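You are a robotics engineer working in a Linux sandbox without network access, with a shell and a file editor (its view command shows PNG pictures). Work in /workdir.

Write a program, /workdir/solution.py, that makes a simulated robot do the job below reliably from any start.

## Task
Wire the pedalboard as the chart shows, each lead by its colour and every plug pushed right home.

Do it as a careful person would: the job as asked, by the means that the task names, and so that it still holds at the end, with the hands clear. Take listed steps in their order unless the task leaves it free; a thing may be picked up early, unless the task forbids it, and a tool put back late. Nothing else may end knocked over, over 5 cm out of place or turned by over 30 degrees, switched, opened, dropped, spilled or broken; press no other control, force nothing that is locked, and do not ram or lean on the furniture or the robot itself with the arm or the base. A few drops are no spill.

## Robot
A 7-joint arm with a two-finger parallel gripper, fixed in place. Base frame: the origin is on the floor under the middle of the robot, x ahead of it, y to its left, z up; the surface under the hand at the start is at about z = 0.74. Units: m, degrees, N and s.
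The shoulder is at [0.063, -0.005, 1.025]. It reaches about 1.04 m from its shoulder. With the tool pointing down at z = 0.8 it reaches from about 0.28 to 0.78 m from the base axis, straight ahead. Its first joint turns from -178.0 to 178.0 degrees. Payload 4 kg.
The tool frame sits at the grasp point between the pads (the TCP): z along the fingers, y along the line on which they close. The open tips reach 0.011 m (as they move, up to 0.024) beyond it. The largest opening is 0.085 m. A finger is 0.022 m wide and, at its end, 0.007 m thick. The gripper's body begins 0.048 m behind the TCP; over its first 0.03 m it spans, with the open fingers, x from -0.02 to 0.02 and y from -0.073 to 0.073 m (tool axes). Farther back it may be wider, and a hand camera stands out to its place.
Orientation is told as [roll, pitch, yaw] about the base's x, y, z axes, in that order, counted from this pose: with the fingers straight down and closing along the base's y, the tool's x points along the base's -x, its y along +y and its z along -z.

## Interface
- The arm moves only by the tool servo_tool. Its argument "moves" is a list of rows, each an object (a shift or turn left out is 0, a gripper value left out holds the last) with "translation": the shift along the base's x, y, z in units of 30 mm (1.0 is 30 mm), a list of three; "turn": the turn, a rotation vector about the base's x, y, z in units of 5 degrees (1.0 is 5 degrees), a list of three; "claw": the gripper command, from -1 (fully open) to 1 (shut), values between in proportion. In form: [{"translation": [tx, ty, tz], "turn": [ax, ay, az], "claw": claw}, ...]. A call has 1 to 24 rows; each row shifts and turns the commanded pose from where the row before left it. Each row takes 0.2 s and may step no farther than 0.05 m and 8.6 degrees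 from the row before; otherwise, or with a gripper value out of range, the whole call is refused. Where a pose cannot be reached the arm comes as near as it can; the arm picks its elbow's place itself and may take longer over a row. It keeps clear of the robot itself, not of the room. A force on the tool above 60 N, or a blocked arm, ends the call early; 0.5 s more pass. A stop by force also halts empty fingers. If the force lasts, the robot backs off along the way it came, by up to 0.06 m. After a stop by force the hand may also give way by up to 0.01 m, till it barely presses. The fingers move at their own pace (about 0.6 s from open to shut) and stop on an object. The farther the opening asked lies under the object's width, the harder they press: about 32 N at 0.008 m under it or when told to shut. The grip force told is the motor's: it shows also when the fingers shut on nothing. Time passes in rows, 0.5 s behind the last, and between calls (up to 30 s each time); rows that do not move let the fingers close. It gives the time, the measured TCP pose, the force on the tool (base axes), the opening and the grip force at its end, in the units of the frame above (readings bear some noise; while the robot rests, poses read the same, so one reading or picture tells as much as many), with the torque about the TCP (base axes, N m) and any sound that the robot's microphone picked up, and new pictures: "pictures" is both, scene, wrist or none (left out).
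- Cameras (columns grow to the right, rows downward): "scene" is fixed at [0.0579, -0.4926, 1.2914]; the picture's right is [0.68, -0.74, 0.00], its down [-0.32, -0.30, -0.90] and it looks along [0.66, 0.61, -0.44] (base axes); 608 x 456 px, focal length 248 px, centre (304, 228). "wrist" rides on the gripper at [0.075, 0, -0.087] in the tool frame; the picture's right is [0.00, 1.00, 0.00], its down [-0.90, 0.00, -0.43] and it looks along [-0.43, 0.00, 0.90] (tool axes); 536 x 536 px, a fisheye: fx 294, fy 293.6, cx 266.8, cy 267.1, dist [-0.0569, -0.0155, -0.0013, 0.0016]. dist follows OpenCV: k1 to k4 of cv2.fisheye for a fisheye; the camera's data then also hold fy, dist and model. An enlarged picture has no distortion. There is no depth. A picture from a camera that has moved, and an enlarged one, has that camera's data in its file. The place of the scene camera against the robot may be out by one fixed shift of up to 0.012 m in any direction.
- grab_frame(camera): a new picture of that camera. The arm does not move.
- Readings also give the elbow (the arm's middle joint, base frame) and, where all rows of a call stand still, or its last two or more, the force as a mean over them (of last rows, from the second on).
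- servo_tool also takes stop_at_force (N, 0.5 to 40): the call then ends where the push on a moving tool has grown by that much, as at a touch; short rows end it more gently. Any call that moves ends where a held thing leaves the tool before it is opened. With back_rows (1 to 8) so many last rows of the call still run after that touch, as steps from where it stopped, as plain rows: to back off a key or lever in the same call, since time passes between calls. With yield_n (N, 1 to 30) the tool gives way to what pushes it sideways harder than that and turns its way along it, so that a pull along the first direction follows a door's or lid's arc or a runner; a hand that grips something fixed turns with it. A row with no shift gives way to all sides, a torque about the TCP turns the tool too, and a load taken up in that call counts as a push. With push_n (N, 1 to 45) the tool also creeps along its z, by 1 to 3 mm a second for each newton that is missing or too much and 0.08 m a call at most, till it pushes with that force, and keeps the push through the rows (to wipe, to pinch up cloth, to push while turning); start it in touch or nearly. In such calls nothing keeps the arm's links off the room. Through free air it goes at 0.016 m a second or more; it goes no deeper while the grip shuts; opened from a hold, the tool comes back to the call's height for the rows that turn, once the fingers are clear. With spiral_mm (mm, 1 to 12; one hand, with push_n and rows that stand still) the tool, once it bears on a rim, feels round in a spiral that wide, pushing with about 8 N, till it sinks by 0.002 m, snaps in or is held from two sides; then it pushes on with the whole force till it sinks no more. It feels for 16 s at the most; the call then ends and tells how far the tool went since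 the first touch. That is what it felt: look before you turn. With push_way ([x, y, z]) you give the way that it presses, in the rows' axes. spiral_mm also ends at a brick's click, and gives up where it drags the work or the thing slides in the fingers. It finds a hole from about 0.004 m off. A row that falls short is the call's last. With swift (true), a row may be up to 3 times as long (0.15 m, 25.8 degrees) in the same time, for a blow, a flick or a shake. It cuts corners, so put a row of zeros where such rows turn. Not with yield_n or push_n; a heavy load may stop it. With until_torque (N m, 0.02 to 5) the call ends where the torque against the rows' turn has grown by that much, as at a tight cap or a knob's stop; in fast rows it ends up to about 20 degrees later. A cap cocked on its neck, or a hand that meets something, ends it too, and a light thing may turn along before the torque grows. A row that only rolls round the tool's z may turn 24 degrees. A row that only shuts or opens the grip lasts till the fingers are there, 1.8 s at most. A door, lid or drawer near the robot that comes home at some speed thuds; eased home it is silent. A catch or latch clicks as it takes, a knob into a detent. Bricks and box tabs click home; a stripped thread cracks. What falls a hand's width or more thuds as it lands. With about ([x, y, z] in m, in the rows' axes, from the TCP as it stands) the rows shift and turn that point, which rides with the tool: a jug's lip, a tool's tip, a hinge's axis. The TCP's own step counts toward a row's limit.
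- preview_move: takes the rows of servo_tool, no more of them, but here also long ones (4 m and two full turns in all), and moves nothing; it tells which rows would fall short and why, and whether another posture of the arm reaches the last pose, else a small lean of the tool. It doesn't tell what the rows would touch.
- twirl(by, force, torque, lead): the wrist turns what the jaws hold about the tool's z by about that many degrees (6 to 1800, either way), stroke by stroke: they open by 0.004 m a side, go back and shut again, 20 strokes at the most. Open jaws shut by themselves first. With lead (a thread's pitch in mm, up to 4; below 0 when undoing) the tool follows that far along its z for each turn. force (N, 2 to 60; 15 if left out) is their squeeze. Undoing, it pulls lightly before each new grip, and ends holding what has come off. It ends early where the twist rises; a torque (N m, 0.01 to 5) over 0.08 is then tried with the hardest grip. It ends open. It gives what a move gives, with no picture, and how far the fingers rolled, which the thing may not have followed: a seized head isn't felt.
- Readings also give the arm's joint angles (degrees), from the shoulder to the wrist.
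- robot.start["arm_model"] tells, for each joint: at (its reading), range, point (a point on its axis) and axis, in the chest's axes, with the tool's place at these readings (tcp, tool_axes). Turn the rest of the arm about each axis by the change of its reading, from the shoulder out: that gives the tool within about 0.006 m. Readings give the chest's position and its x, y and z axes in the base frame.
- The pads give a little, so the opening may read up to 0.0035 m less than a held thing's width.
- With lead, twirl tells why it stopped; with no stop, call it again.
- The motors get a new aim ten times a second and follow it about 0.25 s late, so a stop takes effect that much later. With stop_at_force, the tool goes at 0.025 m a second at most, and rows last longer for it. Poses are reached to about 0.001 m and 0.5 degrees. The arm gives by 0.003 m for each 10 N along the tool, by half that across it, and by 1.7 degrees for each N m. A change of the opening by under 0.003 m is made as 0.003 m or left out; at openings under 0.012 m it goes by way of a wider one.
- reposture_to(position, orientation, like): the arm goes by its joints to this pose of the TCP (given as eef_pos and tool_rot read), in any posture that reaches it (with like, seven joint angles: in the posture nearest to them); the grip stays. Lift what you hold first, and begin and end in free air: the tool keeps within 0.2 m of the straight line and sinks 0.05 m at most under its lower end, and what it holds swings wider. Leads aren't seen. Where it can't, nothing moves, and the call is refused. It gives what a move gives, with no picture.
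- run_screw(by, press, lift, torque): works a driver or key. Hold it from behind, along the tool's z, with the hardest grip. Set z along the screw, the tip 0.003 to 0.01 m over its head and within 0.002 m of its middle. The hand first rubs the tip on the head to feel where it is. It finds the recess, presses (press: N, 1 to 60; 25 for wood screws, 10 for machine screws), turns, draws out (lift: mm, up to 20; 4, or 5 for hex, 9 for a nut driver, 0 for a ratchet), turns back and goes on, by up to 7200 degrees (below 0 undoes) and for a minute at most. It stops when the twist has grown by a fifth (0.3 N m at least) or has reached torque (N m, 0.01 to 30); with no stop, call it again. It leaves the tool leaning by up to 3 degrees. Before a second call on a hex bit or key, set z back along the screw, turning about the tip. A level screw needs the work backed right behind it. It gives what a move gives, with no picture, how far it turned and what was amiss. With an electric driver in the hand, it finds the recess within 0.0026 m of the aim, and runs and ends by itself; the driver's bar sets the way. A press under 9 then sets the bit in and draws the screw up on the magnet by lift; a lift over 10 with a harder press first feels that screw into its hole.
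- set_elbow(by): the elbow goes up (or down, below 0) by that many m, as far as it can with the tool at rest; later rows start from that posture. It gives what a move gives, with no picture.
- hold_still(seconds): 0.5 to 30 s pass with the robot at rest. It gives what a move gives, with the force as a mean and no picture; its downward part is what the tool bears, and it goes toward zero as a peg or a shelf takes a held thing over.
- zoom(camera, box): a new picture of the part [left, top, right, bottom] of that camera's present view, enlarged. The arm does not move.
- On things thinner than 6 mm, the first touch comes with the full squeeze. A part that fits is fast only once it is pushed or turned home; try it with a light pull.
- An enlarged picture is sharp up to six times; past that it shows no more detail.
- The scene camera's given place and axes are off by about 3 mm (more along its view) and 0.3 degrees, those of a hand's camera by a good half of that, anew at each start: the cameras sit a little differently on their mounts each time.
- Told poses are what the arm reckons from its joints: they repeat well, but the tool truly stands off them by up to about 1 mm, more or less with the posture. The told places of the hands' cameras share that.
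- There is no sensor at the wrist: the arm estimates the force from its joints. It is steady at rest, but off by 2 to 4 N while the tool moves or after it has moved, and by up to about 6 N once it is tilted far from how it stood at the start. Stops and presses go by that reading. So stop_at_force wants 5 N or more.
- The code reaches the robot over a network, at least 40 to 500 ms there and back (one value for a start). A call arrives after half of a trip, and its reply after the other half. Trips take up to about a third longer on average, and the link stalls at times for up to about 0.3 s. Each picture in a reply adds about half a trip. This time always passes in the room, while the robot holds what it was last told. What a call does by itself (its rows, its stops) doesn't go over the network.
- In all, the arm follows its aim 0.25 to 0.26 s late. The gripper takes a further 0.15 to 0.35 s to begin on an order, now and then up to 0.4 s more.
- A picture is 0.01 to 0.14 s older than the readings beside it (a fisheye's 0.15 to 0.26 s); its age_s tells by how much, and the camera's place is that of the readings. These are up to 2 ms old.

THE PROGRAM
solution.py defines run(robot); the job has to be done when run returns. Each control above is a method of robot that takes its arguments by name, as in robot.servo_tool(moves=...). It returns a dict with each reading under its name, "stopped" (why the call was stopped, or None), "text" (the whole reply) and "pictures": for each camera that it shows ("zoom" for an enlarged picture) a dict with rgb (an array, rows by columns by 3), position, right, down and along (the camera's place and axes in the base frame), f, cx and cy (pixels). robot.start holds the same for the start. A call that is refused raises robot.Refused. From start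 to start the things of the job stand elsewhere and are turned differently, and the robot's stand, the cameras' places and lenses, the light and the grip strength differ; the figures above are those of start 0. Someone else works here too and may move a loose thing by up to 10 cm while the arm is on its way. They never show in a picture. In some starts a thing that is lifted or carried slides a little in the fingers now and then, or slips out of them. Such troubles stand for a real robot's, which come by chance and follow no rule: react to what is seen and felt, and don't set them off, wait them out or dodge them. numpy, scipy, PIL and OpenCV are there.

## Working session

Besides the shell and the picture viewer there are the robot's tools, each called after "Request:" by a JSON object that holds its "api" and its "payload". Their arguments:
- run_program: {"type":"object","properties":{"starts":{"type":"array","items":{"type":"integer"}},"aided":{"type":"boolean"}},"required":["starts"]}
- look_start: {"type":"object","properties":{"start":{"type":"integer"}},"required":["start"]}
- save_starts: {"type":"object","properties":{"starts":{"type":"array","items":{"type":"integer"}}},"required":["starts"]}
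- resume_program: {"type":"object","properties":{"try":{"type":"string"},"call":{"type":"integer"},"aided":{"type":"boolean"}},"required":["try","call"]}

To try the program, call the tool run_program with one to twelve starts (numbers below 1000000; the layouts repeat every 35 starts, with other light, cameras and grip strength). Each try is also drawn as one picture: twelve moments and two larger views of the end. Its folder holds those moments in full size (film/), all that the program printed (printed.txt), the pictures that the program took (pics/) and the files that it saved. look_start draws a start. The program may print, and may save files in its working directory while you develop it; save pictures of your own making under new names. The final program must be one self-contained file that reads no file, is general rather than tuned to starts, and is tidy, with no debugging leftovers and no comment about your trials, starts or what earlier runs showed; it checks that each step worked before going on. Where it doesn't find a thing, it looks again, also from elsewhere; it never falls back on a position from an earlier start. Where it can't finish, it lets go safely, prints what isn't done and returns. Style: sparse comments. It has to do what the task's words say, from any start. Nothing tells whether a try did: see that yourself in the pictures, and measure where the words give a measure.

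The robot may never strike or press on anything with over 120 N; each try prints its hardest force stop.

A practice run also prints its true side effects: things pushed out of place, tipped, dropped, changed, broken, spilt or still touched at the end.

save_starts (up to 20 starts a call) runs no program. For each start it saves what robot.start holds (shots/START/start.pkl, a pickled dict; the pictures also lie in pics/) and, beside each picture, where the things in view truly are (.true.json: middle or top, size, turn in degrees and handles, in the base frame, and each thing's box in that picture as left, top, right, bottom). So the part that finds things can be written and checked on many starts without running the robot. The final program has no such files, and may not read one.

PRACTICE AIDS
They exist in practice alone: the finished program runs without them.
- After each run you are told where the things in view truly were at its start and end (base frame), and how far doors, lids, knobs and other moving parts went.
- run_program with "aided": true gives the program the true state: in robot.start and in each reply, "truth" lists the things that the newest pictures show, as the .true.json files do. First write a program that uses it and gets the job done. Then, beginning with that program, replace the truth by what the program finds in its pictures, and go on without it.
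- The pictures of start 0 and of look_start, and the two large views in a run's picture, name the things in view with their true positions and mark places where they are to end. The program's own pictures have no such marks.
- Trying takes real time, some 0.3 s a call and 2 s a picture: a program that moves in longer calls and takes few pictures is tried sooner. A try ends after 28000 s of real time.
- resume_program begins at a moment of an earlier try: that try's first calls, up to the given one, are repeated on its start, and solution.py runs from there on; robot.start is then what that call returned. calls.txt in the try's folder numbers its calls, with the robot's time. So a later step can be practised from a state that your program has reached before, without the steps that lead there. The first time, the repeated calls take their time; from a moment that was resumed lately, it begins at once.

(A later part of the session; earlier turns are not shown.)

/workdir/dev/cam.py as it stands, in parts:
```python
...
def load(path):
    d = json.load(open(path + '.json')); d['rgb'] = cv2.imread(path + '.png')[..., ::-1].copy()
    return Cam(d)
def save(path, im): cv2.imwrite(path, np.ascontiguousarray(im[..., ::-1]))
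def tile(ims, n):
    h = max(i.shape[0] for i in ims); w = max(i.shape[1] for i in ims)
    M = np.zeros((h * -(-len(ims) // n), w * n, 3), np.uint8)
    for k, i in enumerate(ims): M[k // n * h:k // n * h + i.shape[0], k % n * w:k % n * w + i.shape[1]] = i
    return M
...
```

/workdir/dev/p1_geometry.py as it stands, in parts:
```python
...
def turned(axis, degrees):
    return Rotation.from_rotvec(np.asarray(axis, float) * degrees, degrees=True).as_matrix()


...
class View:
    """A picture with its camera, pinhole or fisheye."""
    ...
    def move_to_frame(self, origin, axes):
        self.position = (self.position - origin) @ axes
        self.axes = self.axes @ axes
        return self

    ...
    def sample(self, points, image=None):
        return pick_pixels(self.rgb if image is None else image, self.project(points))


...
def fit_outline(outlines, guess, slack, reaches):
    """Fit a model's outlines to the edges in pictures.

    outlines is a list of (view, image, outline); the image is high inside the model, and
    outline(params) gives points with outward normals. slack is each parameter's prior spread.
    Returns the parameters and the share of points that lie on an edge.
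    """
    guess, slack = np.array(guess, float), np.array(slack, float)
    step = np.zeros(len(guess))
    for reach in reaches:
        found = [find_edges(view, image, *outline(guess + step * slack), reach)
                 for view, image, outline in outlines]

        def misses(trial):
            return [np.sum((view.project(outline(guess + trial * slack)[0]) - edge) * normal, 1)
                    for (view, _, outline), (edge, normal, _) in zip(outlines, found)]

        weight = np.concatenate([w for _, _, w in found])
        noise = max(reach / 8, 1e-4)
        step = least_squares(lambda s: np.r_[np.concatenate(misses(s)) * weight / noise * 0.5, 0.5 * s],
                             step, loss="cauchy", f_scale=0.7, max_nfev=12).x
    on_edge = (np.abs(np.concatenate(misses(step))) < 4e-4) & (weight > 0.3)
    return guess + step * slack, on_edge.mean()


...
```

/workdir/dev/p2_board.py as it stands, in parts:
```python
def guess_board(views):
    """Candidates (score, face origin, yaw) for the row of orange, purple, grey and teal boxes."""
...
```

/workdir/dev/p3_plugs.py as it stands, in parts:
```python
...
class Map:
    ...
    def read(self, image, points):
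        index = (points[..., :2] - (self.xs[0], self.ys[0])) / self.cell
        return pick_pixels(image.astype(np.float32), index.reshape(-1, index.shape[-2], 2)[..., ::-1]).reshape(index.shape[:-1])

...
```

View /workdir/start0/pics/000_scene.png

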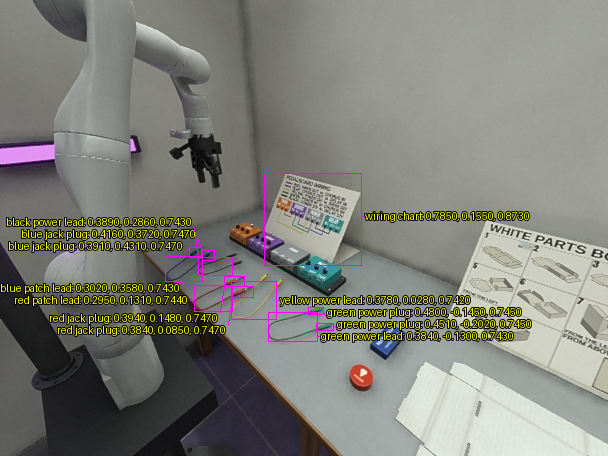

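View /workdir/start0/pics/000_wrist.png

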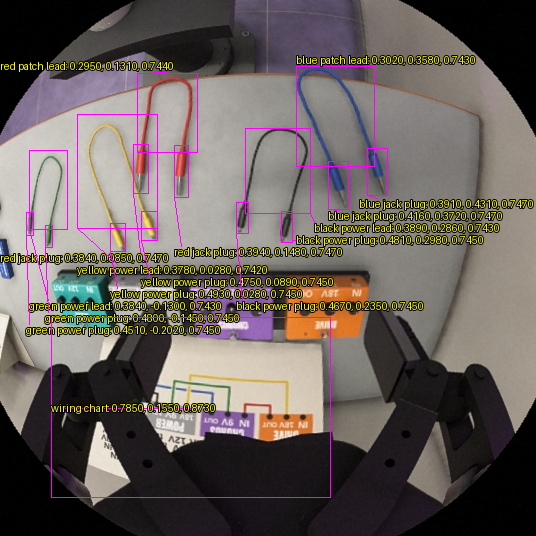

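```bash
cd /workdir; ls shots/3 shots/3/pics; python3 -c "
import json
d=json.load(open('shots/3/pics/000_wrist.true.json'))
for t in d if isinstance(d,list) else d.get('things',d): print(t)
"; cat dev/t_plug.py dev/t_cal.py
```

```text
shots/3:
pics
start.pkl

shots/3/pics:
000_scene.json
000_scene.png
000_scene.true.json
000_wrist.json
000_wrist.png
000_wrist.true.json
{'name': 'red patch lead', 'centre': [0.321, 0.285, 0.744], 'corners': [[0.296, 0.247, 0.742], [0.387, 0.276, 0.747], [0.366, 0.336, 0.747], [0.278, 0.293, 0.743]], 'top_z': 0.747, 'box': [356, 101, 414, 179]}
{'name': 'red jack plug', 'centre': [0.399, 0.348, 0.747], 'size': [0.014, 0.014, 0.074], 'yaw': -70.0, 'tilt': 90, 'foot_top_z': [0.74, 0.754], 'box': [407, 164, 422, 208]}
{'name': 'red jack plug', 'centre': [0.421, 0.288, 0.747], 'size': [0.014, 0.014, 0.074], 'yaw': -70.0, 'tilt': 90, 'foot_top_z': [0.74, 0.754], 'box': [374, 173, 390, 217]}
{'name': 'blue patch lead', 'centre': [0.069, 0.476, 0.743], 'corners': [[0.019, 0.447, 0.742], [0.048, 0.42, 0.742], [0.143, 0.509, 0.747], [0.096, 0.553, 0.747]], 'top_z': 0.747, 'box': [425, 8, 503, 90]}
{'name': 'blue jack plug', 'centre': [0.121, 0.579, 0.747], 'size': [0.014, 0.014, 0.074], 'yaw': -43.0, 'tilt': 90, 'foot_top_z': [0.74, 0.754], 'box': [485, 61, 510, 96]}
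{'name': 'blue jack plug', 'centre': [0.167, 0.535, 0.747], 'size': [0.014, 0.014, 0.074], 'yaw': -43.0, 'tilt': 90, 'foot_top_z': [0.74, 0.754], 'box': [476, 72, 500, 107]}
{'name': 'yellow power lead', 'centre': [0.265, 0.396, 0.742], 'corners': [[0.204, 0.361, 0.742], [0.238, 0.335, 0.742], [0.347, 0.44, 0.745], [0.3, 0.482, 0.745]], 'top_z': 0.745, 'box': [402, 72, 482, 171]}
{'name': 'yellow power plug', 'centre': [0.315, 0.499, 0.745], 'size': [0.011, 0.011, 0.048], 'yaw': -42.0, 'tilt': 90, 'foot_top_z': [0.74, 0.751], 'box': [473, 142, 487, 165]}
{'name': 'yellow power plug', 'centre': [0.362, 0.457, 0.745], 'size': [0.011, 0.011, 0.048], 'yaw': -42.0, 'tilt': 90, 'foot_top_z': [0.74, 0.751], 'box': [457, 163, 470, 184]}
{'name': 'green power lead', 'centre': [0.392, 0.173, 0.743], 'corners': [[0.359, 0.133, 0.742], [0.469, 0.175, 0.745], [0.44, 0.233, 0.745], [0.339, 0.175, 0.742]], 'top_z': 0.745, 'box': [283, 135, 351, 223]}
{'name': 'green power plug', 'centre': [0.461, 0.243, 0.745], 'size': [0.011, 0.011, 0.048], 'yaw': -63.0, 'tilt': 90, 'foot_top_z': [0.74, 0.751], 'box': [348, 204, 360, 231]}
{'name': 'green power plug', 'centre': [0.489, 0.185, 0.745], 'size': [0.011, 0.011, 0.048], 'yaw': -63.0, 'tilt': 90, 'foot_top_z': [0.74, 0.751], 'box': [311, 221, 324, 247]}
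{'name': 'black power lead', 'centre': [0.176, 0.538, 0.743], 'corners': [[0.159, 0.494, 0.742], [0.246, 0.553, 0.745], [0.206, 0.603, 0.745], [0.127, 0.531, 0.742]], 'top_z': 0.745, 'box': [463, 61, 517, 138]}
{'name': 'black power plug', 'centre': [0.224, 0.617, 0.745], 'size': [0.011, 0.011, 0.048], 'yaw': -51.0, 'tilt': 90, 'foot_top_z': [0.74, 0.751], 'box': [506, 115, 519, 139]}
{'name': 'black power plug', 'centre': [0.264, 0.567, 0.745], 'size': [0.011, 0.011, 0.048], 'yaw': -51.0, 'tilt': 90, 'foot_top_z': [0.74, 0.751], 'box': [495, 126, 507, 149]}
{'name': 'pick tin', 'centre': [0.666, 0.03, 0.749], 'size': [0.05, 0.05, 0.019], 'yaw': -45.0, 'tilt': 0, 'foot_top_z': [0.74, 0.759], 'box': [211, 313, 240, 340]}
import sys,pickle,glob,time
exec(open('p1_geometry.py').read()+open('p2_board.py').read()+open('p3_plugs.py').read())
from cam import loadlog,pic,save,tile
np.set_printoptions(precision=1,suppress=True,linewidth=200)
COL={'red':(255,0,0),'blue':(0,80,255),'yellow':(255,230,0),'green':(0,200,0),'black':(255,0,255)}
def true_plugs(r,o,A,yaw0):
    return [Plug(t['name'].split()[0],(np.array(t['centre'])-o)@A-(0.010 if 'jack' in t['name'] else 0)*heading(t['yaw']+90-yaw0),t['yaw']+90-yaw0) for t in r['truth'] if 'plug' in t['name']]
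def draw(m,plugs):
    im=m.view.sample(m.grid).astype(np.float32)*np.where(m.valid,0.7,0.25)[...,None]
    for c,s in m.shares.items(): im=im*(1-s[...,None])+s[...,None]*np.array(COL[c])
    im=np.ascontiguousarray(im.astype(np.uint8))
    f=lambda p:(int((p[1]-m.ys[0])/m.cell),int((p[0]-m.xs[0])/m.cell))
    for p in plugs:
        cv2.line(im,f(p.centre),f(p.tip),(255,255,255),1);cv2.circle(im,f(p.centre),2,(255,255,255),-1)
    return im[::-1,::-1]
if __name__=='__main__':
  ims=[]
  for f in sorted(glob.glob('../runs/007*/log.pkl')):
    L=loadlog(f);D=dict(L['r']);o=L['o'];A=turned(Z,L['yaw'])
    H=sum([find_holes(View(pic(D[k])).move_to_frame(o,A)) for k in D if k[0]=='p'],[])
    n,s,yaw=match_sockets(H);o=o+A@s;yaw0=L['yaw']+yaw;A=turned(Z,yaw0)
    for k in ('o1','o-1'):
        v=View(pic(D[k])).move_to_frame(o,A);t=time.time()
        m=Map(v,v.position,0.3);P=sum([m.plugs(c) for c in CHART],[]);t=time.time()-t
        T=true_plugs(D[k],o,A,yaw0);out=[]
        for p in P:
            q=min([q for q in T if q.colour==p.colour] or T,key=lambda q:np.linalg.norm(q.centre-p.centre))
            out.append('%s %.2f %.0f,%.0f,%.0f'%(p.colour[:3],p.score,*((p.centre-q.centre)[:2]*1000),wrapped(p.yaw-q.yaw)))
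        print(f[-15:-8],'%.1fs'%t,' | '.join(out))
        ims.append(draw(m,P))
  save('../pics/a.png',tile(ims[:6],2))
import re
exec(open('t_plug.py').read().split("if __name__")[0])
np.set_printoptions(precision=2,suppress=True,linewidth=200)
def poses(f):
    out=[]
    for l in open(f.replace('log.pkl','printed.txt')):
        v=re.findall(r'\[([^\]]*)\]',l); out.append((np.array(eval(v[0])),Rotation.from_euler('xyz',eval(v[1]),degrees=True).as_matrix()@upright(0)))
    return out
DATA=[]
for f in sorted(glob.glob('../runs/007*/log.pkl')):
    L=loadlog(f);DATA.append((f,L,dict(L['r']),poses(f)))
def cal(D,P):
    vs=[View(pic(D[k])).move_to_frame(*P[0]) for k in ('fl','fr')]
    e,sh=camera_error(vs,0.0852);res=[]
    for side,v in zip((-1,1),vs):
        p,n=pad_outline(side,0.0852,v.position);p=p-e
        ed,nn,w=find_edges(v,-cv2.GaussianBlur(v.rgb.astype(np.float32).mean(2),(0,0),1.0),p,n,0.001)
        res.append(np.median(np.sum((ed-v.project(p))*nn,1).reshape(4,8),1))
    return e,sh,np.array(res).ravel(),vs[0].position
if __name__=='__main__':
  for f,L,D,P in DATA:
    e,sh,res,pos=cal(D,P);print(f[-15:-8],e*1000,sh,res*1000,(pos+e)*1000)
    o=L['o'];A=turned(Z,L['yaw'])
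    def view(k,i):
        v=View(pic(D[k]));v.position=v.position+P[i][1]@e;return v
    H=sum([find_holes(view(k,1 if '-' in k else 2).move_to_frame(o,A)) for k in D if k[0]=='p'],[])
    n,s,yaw=match_sockets(H);Q=(np.array(H)-s)@turned(Z,yaw);ys=np.array(list(SOCKETS.values()));Q=Q[abs(Q[:,0])<0.003];Q=Q[np.argsort(-Q[:,1])]
    print('   sock',np.array([q-ys[abs(ys-q).argmin()] for q in Q[:,1]])*1000)
    o=o+A@s;yaw0=L['yaw']+yaw;A=turned(Z,yaw0);E=[]
    for k in D:
        if k[0]!='p':continue
        v=view(k,1 if '-' in k else 2).move_to_frame(o,A)
        for q in true_plugs(D[k],o,A,yaw0):
            uv=v.project([q.at(-0.03),q.tip])
            if uv.min()<10 or uv.max()>526: continue
            q.centre[2]=TABLE+q.kind.radius
            p=refine_plug(q,[v],[0.004,0.004,1e-4,5,0.1],(0.004,0.002,0.001))
            print('     ',q.colour,(p.centre-q.centre)*1000,round(p.yaw-q.yaw,1),round(p.score,2))
```

```bash
cd /workdir/dev; cat > t_chart.py <<'E'
import json,pickle
from cam import *
ims=[]
for k in range(35):
    best=None
    for cam in ('scene','wrist'):
        T=json.load(open(f'../shots/{k}/pics/000_{cam}.true.json'))
        T=T if isinstance(T,list) else T['things']
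        for t in T:
            if 'chart' in t['name'] and cam=='scene':
                im=cv2.imread(f'../shots/{k}/pics/000_{cam}.png')[...,::-1]
                l,tp,r,b=t['box']; c=im[max(tp,0):b,max(l,0):r]
                best=cv2.resize(c,(280,240),interpolation=cv2.INTER_CUBIC)
                if k<4: print(t)
    if best is None: best=np.zeros((240,280,3),np.uint8)
    best=np.ascontiguousarray(best);cv2.putText(best,str(k),(3,20),0,0.7,(255,0,0),2)
    ims.append(best)
save('../pics/a.png',tile(ims,7))
E
python3 t_chart.py
```

```text
{'name': 'wiring chart', 'centre': [0.785, 0.155, 0.873], 'size': [0.42, 0.193, 0.265], 'yaw': -94.0, 'tilt': 0, 'foot_top_z': [0.74, 1.005], 'box': [264, 173, 361, 265]}
```

View /workdir/pics/a.png

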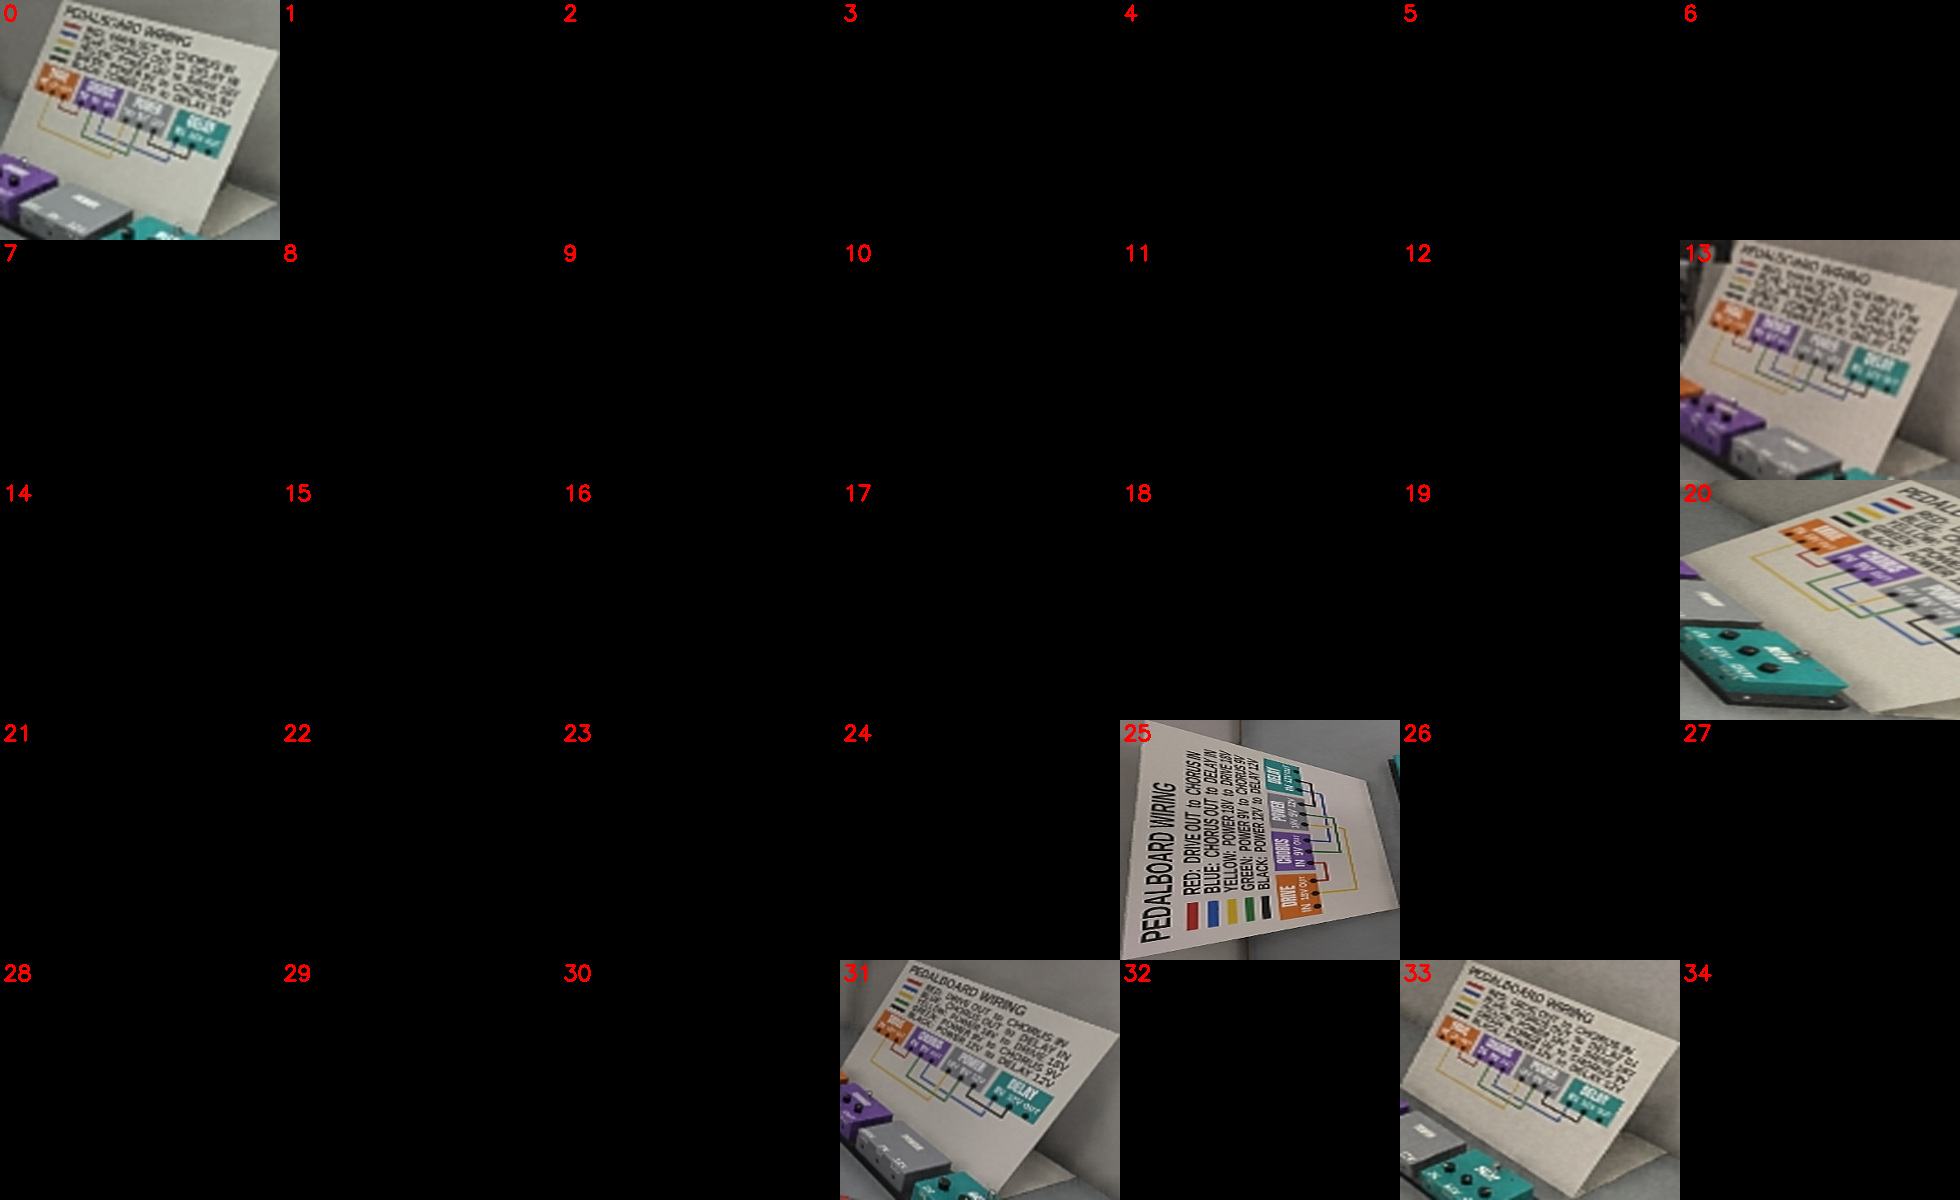

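```bash
cd /workdir/dev; cat > t_chart.py <<'E'
import json,pickle
from cam import *
exec(open('p1_geometry.py').read()+open('p2_board.py').read())
ims=[];B={}
for k in range(35):
    S=pickle.load(open(f'../shots/{k}/start.pkl','rb'))
    V=[View(p) for p in S['pictures'].values()]
    sc,o,yaw=guess_board(V);B[k]=(sc,o,yaw)
    A=turned(Z,yaw)
    t,y=np.meshgrid(np.linspace(0.8,0.1,110),np.linspace(0.24,-0.24,240),indexing='ij')
    P=np.stack([0.137+0.12*t,y,0.74+0.265*t],-1)
    row=[v.move_to_frame(o,A).sample(P) for v in V]
    im=np.ascontiguousarray(np.vstack(row));cv2.putText(im,str(k),(3,20),0,0.7,(255,0,0),2)
    ims.append(im)
pickle.dump(B,open('guess.pkl','wb'))
save('../pics/a.png',tile(ims,7))
E
python3 t_chart.py
```

```text
(no output)
```

View /workdir/pics/a.png

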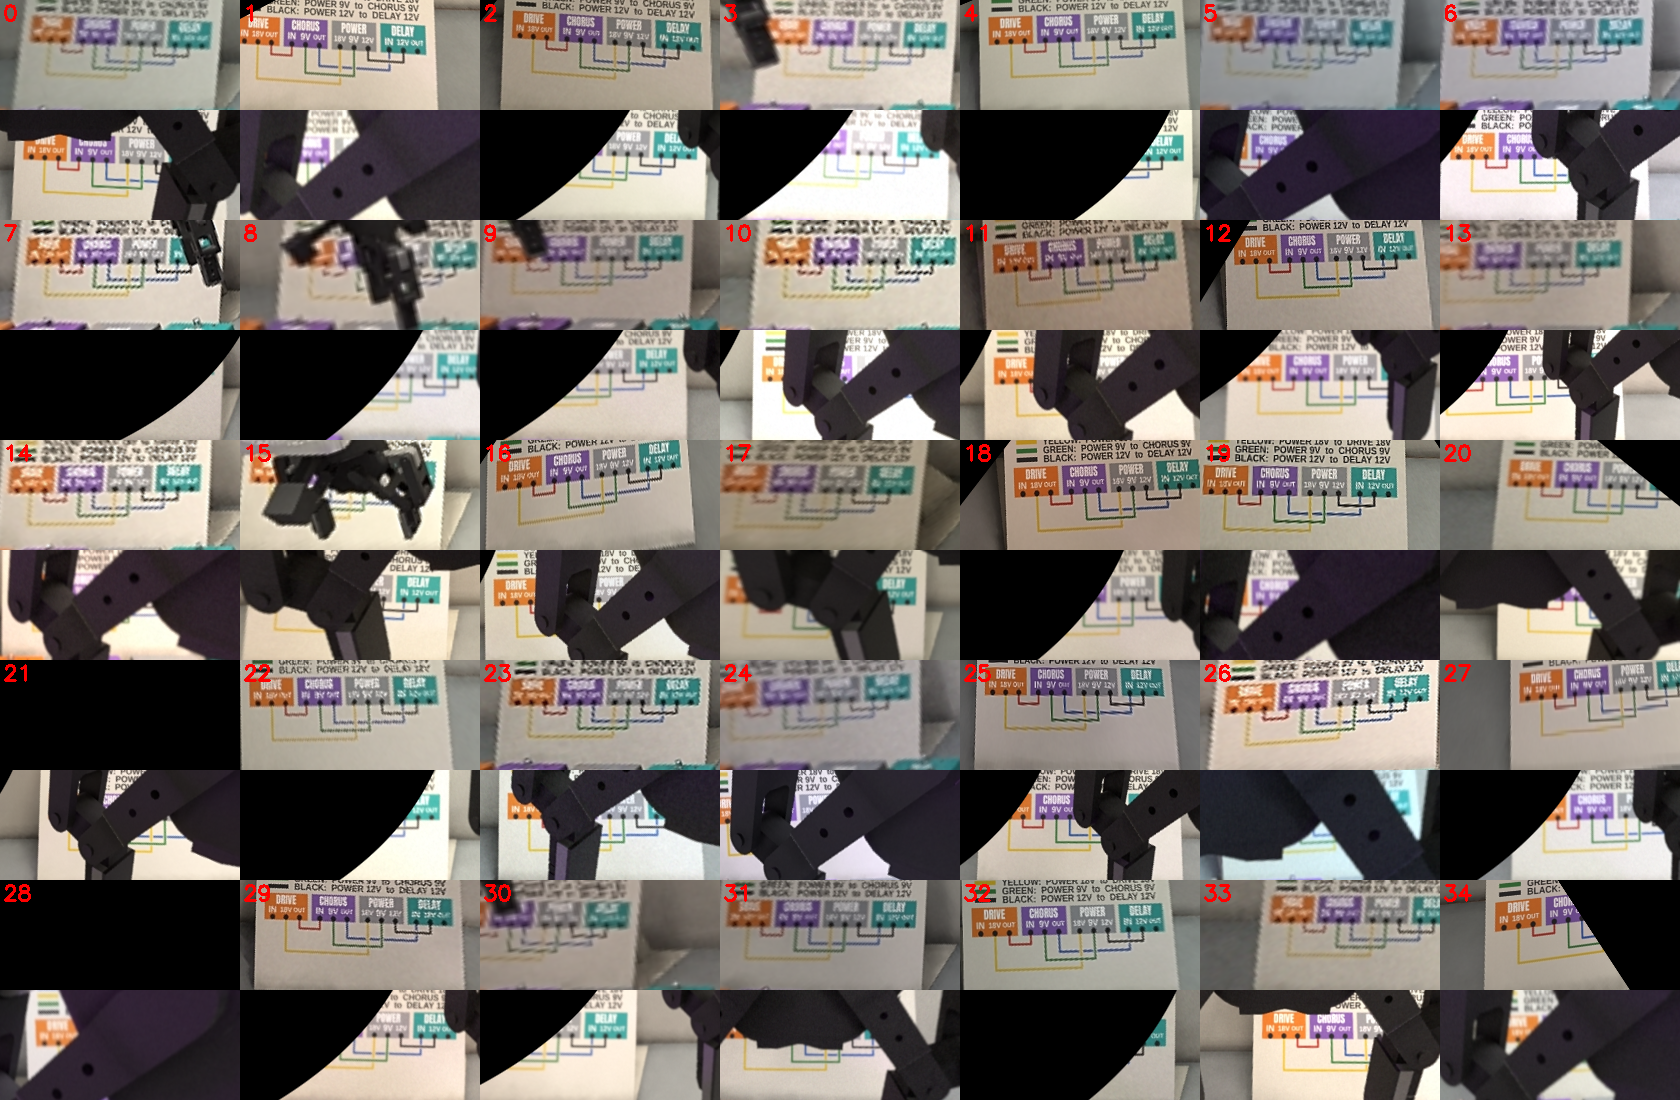

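```bash
cd /workdir; python3 -c "
import pickle,numpy as np
for k in (0,16):
    S=pickle.load(open(f'shots/{k}/start.pkl','rb'))
    print({a:b for a,b in S.items() if a not in('pictures','text','arm_model')}); print(S['arm_model']); print({a:b for a,b in S['pictures']['wrist'].items() if a!='rgb'})
B=pickle.load(open('dev/guess.pkl','rb'))
for k in range(35):
    S=pickle.load(open(f'shots/{k}/start.pkl','rb'))
    print(k,S['eef_pos'],S['tool_rot'],S['chest position'],S['joint angles'][6],np.round(B[k][1][:2],2),B[k][2])
"; ls runs/008_start5 runs/008_start5/pics | head -30; cat runs/007_start16/printed.txt; head -5 runs/008_start5/calls.txt
```

```text
{'stopped': None, 'time': 0.0, 'eef_pos': [0.4234, 0.2706, 1.0653], 'tool_rot': [0.0, 0.0, 0.0], 'force': [0.0, 0.0, 0.0], 'ft_torque': [0.0, 0.0, 0.0], 'grip_width': 0.0852, 'grasp_force': 0.1, 'joint angles': [30.1, 20.2, -9.5, 78.4, 3.3, 81.7, 140.5], 'elbow': [0.1879, 0.0678, 1.4201], 'chest position': [-0.0001, 0.0001, 1.0247], 'chest axes': [[1.0, 0.0, 0.0], [0.0, 1.0, 0.0], [0.0, 0.0, 1.0]]}
{'at': [30.08, 20.21, -9.46, 78.39, 3.28, 81.68, 140.55], 'range': [[-175.0, 175.0], [-126.0, 126.0], [-175.0, 175.0], [2.0, 145.0], [-175.0, 175.0], [-117.0, 117.0], [-175.0, 175.0]], 'point': [[0.06, 0.0, -0.1284], [0.0627, -0.0047, 0.0], [0.1288, 0.0263, 0.1974], [0.1876, 0.0676, 0.3952], [0.3429, 0.2036, 0.3654], [0.4237, 0.2703, 0.35], [0.4236, 0.2705, 0.1826]], 'axis': [[0.0, 0.0, 1.0], [-0.5013, 0.8653, 0.0], [-0.2989, -0.1732, -0.9385], [-0.6279, 0.7762, 0.0568], [-0.7641, -0.6287, 0.1449], [-0.6354, 0.7722, 0.0002], [0.0002, 0.0, 1.0]], 'slides': [False, False, False, False, False, False, False], 'tcp': [0.4235, 0.2705, 0.0405], 'tool_axes': [[-1.0, 0.0001, 0.0002], [0.0001, 1.0, 0.0], [-0.0002, 0.0, -1.0]]}
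{'position': array([0.3478, 0.2695, 1.1532]), 'right': array([3.e-04, 1.e+00, 5.e-04]), 'down': array([ 9.032e-01, -5.000e-04,  4.293e-01]), 'along': array([ 4.293e-01,  4.000e-04, -9.032e-01]), 'f': 294.0, 'cx': 266.8, 'cy': 267.1, 'fy': 293.6, 'dist': array([-0.0569, -0.0155, -0.0013,  0.0016]), 'model': 'fisheye', 'age_s': 0.189}
{'stopped': None, 'time': 0.0, 'eef_pos': [0.1439, 0.4368, 0.9932], 'tool_rot': [0.1, 0.0, 0.0], 'force': [0.0, 0.0, 0.0], 'ft_torque': [0.0, 0.0, 0.0], 'grip_width': 0.0853, 'grasp_force': 0.0, 'joint angles': [79.3, 21.1, 0.5, 90.2, -0.2, 68.6, 101.2], 'elbow': [0.093, 0.1482, 1.4169], 'chest position': [-0.0, -0.0, 1.0249], 'chest axes': [[1.0, 0.0, 0.0], [0.0, 1.0, 0.0], [0.0, 0.0, 1.0]]}
{'at': [79.29, 21.11, 0.48, 90.24, -0.2, 68.58, 101.21], 'range': [[-175.0, 175.0], [-126.0, 126.0], [-175.0, 175.0], [2.0, 145.0], [-175.0, 175.0], [-117.0, 117.0], [-175.0, 175.0]], 'point': [[0.06, 0.0, -0.1284], [0.0653, -0.001, 0.0], [0.0856, 0.0723, 0.1963], [0.0935, 0.148, 0.3925], [0.125, 0.3396, 0.3166], [0.144, 0.4364, 0.278], [0.1439, 0.4367, 0.1106]], 'axis': [[0.0, 0.0, 1.0], [-0.9826, 0.1858, 0.0], [-0.0669, -0.354, -0.9329], [-0.9811, 0.1935, -0.003], [-0.1813, -0.9135, 0.3641], [-0.9809, 0.1948, 0.0002], [-0.0001, -0.0011, 1.0]], 'slides': [False, False, False, False, False, False, False], 'tcp': [0.1439, 0.4368, -0.0315], 'tool_axes': [[-1.0, 0.0004, -0.0001], [0.0004, 1.0, 0.0011], [0.0001, 0.0011, -1.0]]}
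{'position': array([0.0684, 0.436 , 1.0811]), 'right': array([ 1.e-03,  1.e+00, -2.e-04]), 'down': array([ 9.022e-01, -7.000e-04,  4.313e-01]), 'along': array([ 4.313e-01, -5.000e-04, -9.022e-01]), 'f': 294.0, 'cx': 266.8, 'cy': 267.1, 'fy': 293.6, 'dist': array([-0.0569, -0.0155, -0.0013,  0.0016]), 'model': 'fisheye', 'age_s': 0.229}
0 [0.4234, 0.2706, 1.0653] [0.0, 0.0, 0.0] [-0.0001, 0.0001, 1.0247] 140.5 [0.56 0.15] 0
1 [-0.0294, 0.4588, 1.011] [0.0, 0.0, 0.0] [0.0001, 0.0, 1.0247] 75.9 [0.35 0.58] 46
2 [0.4247, 0.18, 1.0562] [0.0, 0.0, 0.0] [-0.0002, -0.0, 1.0248] 139.4 [0.4  0.52] 46
3 [0.4179, 0.1061, 1.0904] [0.0, 0.0, 0.0] [0.0001, 0.0001, 1.0247] 147.5 [0.43 0.47] 46
4 [0.4925, 0.2174, 0.9878] [-0.1, 0.0, 0.0] [0.0, 0.0, 1.0247] 138.9 [0.36 0.57] 44
5 [0.0437, 0.4582, 1.0513] [0.1, 0.1, -0.1] [0.0, -0.0001, 1.0248] 88.3 [0.44 0.54] 46
6 [0.2978, 0.3084, 1.0625] [0.0, 0.0, 0.0] [0.0001, -0.0001, 1.0248] 127.4 [0.45 0.53] 44
7 [0.5173, 0.1667, 1.0007] [0.0, 0.0, 0.0] [-0.0001, -0.0, 1.0249] 143.4 [0.31 0.52] 46
8 [0.4439, 0.1199, 1.0515] [0.0, 0.0, 0.0] [0.0001, -0.0, 1.0248] 140.7 [0.41 0.54] 46
9 [0.4373, 0.1434, 1.0722] [0.0, -0.1, -0.2] [0.0001, -0.0001, 1.0249] 138.2 [0.41 0.48] 46
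10 [0.1695, 0.4273, 1.008] [0.0, 0.0, 0.0] [-0.0001, -0.0001, 1.0248] 102.6 [0.35 0.57] 44
11 [0.2689, 0.3516, 1.006] [0.0, 0.0, 0.0] [0.0, -0.0002, 1.0248] 120.6 [0.46 0.54] 44
12 [0.4075, 0.2465, 1.0898] [0.0, 0.0, 0.0] [-0.0001, -0.0001, 1.0249] 141.0 [0.4  0.46] 44
13 [0.3283, 0.322, 0.994] [0.0, 0.0, 0.0] [0.0001, 0.0, 1.0248] 129.9 [0.39 0.46] 44
14 [0.1264, 0.4421, 1.0292] [0.0, 0.0, 0.0] [0.0001, -0.0002, 1.025] 97.9 [0.41 0.55] 44
15 [0.419, -0.2429, 1.0905] [0.0, 0.0, -0.1] [0.0001, -0.0001, 1.0248] -136.4 [ 0.56 -0.  ] 0
16 [0.1439, 0.4368, 0.9932] [0.1, 0.0, 0.0] [-0.0, -0.0, 1.0249] 101.2 [0.34 0.58] 42
17 [0.4039, -0.2198, 1.0902] [0.0, 0.0, 0.0] [-0.0001, -0.0001, 1.0248] -139.7 [0.56 0.09] 0
18 [0.4237, 0.1789, 1.0049] [0.0, 0.0, 0.0] [-0.0, -0.0001, 1.0249] 140.0 [0.4  0.53] 44
19 [-0.09, 0.4362, 0.9956] [0.0, 0.0, 0.0] [0.0001, -0.0001, 1.0249] 61.4 [0.32 0.55] 46
20 [0.4316, 0.1775, 0.9985] [0.0, 0.0, 0.0] [-0.0, 0.0, 1.0248] 141.1 [0.55 0.05] 0
21 [0.1653, 0.4203, 1.0027] [0.0, 0.0, 0.0] [0.0, -0.0, 1.0248] 103.9 [0.33 0.52] 44
22 [0.4214, 0.1738, 0.9935] [0.0, 0.0, 0.0] [-0.0, 0.0, 1.0251] 140.8 [0.33 0.52] 46
23 [0.1049, 0.4534, 1.0666] [0.0, 0.1, 0.1] [0.0001, 0.0001, 1.0247] 96.4 [0.31 0.52] 46
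24 [0.1361, 0.4386, 0.9893] [-0.1, 0.0, 0.0] [0.0001, -0.0, 1.025] 99.1 [0.38 0.52] 42
25 [0.3651, 0.3226, 0.9982] [0.0, 0.0, 0.0] [-0.0, -0.0001, 1.0247] 130.9 [0.43 0.49] 46
26 [0.2055, 0.3782, 1.0596] [-0.1, -0.1, 0.2] [0.0001, 0.0, 1.0249] 111.3 [0.54 0.15] -4
27 [0.357, 0.2599, 1.037] [0.0, -0.1, 0.2] [-0.0001, 0.0001, 1.0248] 136.0 [0.34 0.57] 44
28 [-0.0838, 0.4523, 0.9888] [0.0, 0.0, 0.0] [0.0, 0.0002, 1.0248] 64.5 [0.38 0.55] 44
29 [0.4298, 0.18, 1.0558] [0.0, 0.0, 0.0] [-0.0002, 0.0002, 1.0247] 144.5 [0.4  0.52] 46
30 [0.3686, 0.2752, 1.0744] [0.0, -0.1, 0.0] [-0.0001, 0.0001, 1.0249] 136.1 [0.32 0.53] 44
31 [0.4336, 0.1722, 0.9815] [0.0, 0.0, 0.0] [-0.0, 0.0001, 1.0249] 140.0 [0.55 0.08] 2
32 [0.4417, 0.1281, 1.0182] [0.0, 0.0, 0.1] [0.0002, 0.0001, 1.0249] 147.6 [0.36 0.57] 44
33 [0.4697, 0.2721, 1.0245] [0.0, 0.1, 0.1] [0.0001, -0.0001, 1.0248] 140.5 [0.56 0.2 ] 0
34 [0.0234, 0.4524, 1.0068] [0.0, 0.0, 0.0] [0.0001, -0.0001, 1.0248] 85.6 [0.33 0.58] 40
runs/008_start5:
calls.txt
film
film.png
log.txt
pics
printed.txt
solution.py

runs/008_start5/pics:
000_scene.json
000_scene.png
000_wrist.json
000_wrist.png
007_scene.json
007_scene.png
007_wrist.json
007_wrist.png
008_scene.json
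008_scene.png
008_wrist.json
008_wrist.png
009_scene.json
009_scene.png
009_wrist.json
009_wrist.png
010_scene.json
010_scene.png
010_wrist.json
010_wrist.png
Traceback (most recent call last):
  File "solution.py", line 137, in run
    a.last = robot.reposture_to(position=p.tolist(), orientation=[0, 0, yaw], like=[az-15, 25, -30, 95, -160, -65, yaw-az-20]); a.sync()
             ~~~~~~~~~~~~~~~~~~^^^^^^^^^^^^^^^^^^^^^^^^^^^^^^^^^^^^^^^^^^^^^^^^^^^^^^^^^^^^^^^^^^^^^^^^^^^^^^^^^^^^^^^^^^^^^^^
Refused: it found no way there; nothing moved
1 13.0 s reposture_to
2 15.4 s servo_tool
3 16.9 s servo_tool
4 18.4 s servo_tool
5 20.7 s servo_tool
```

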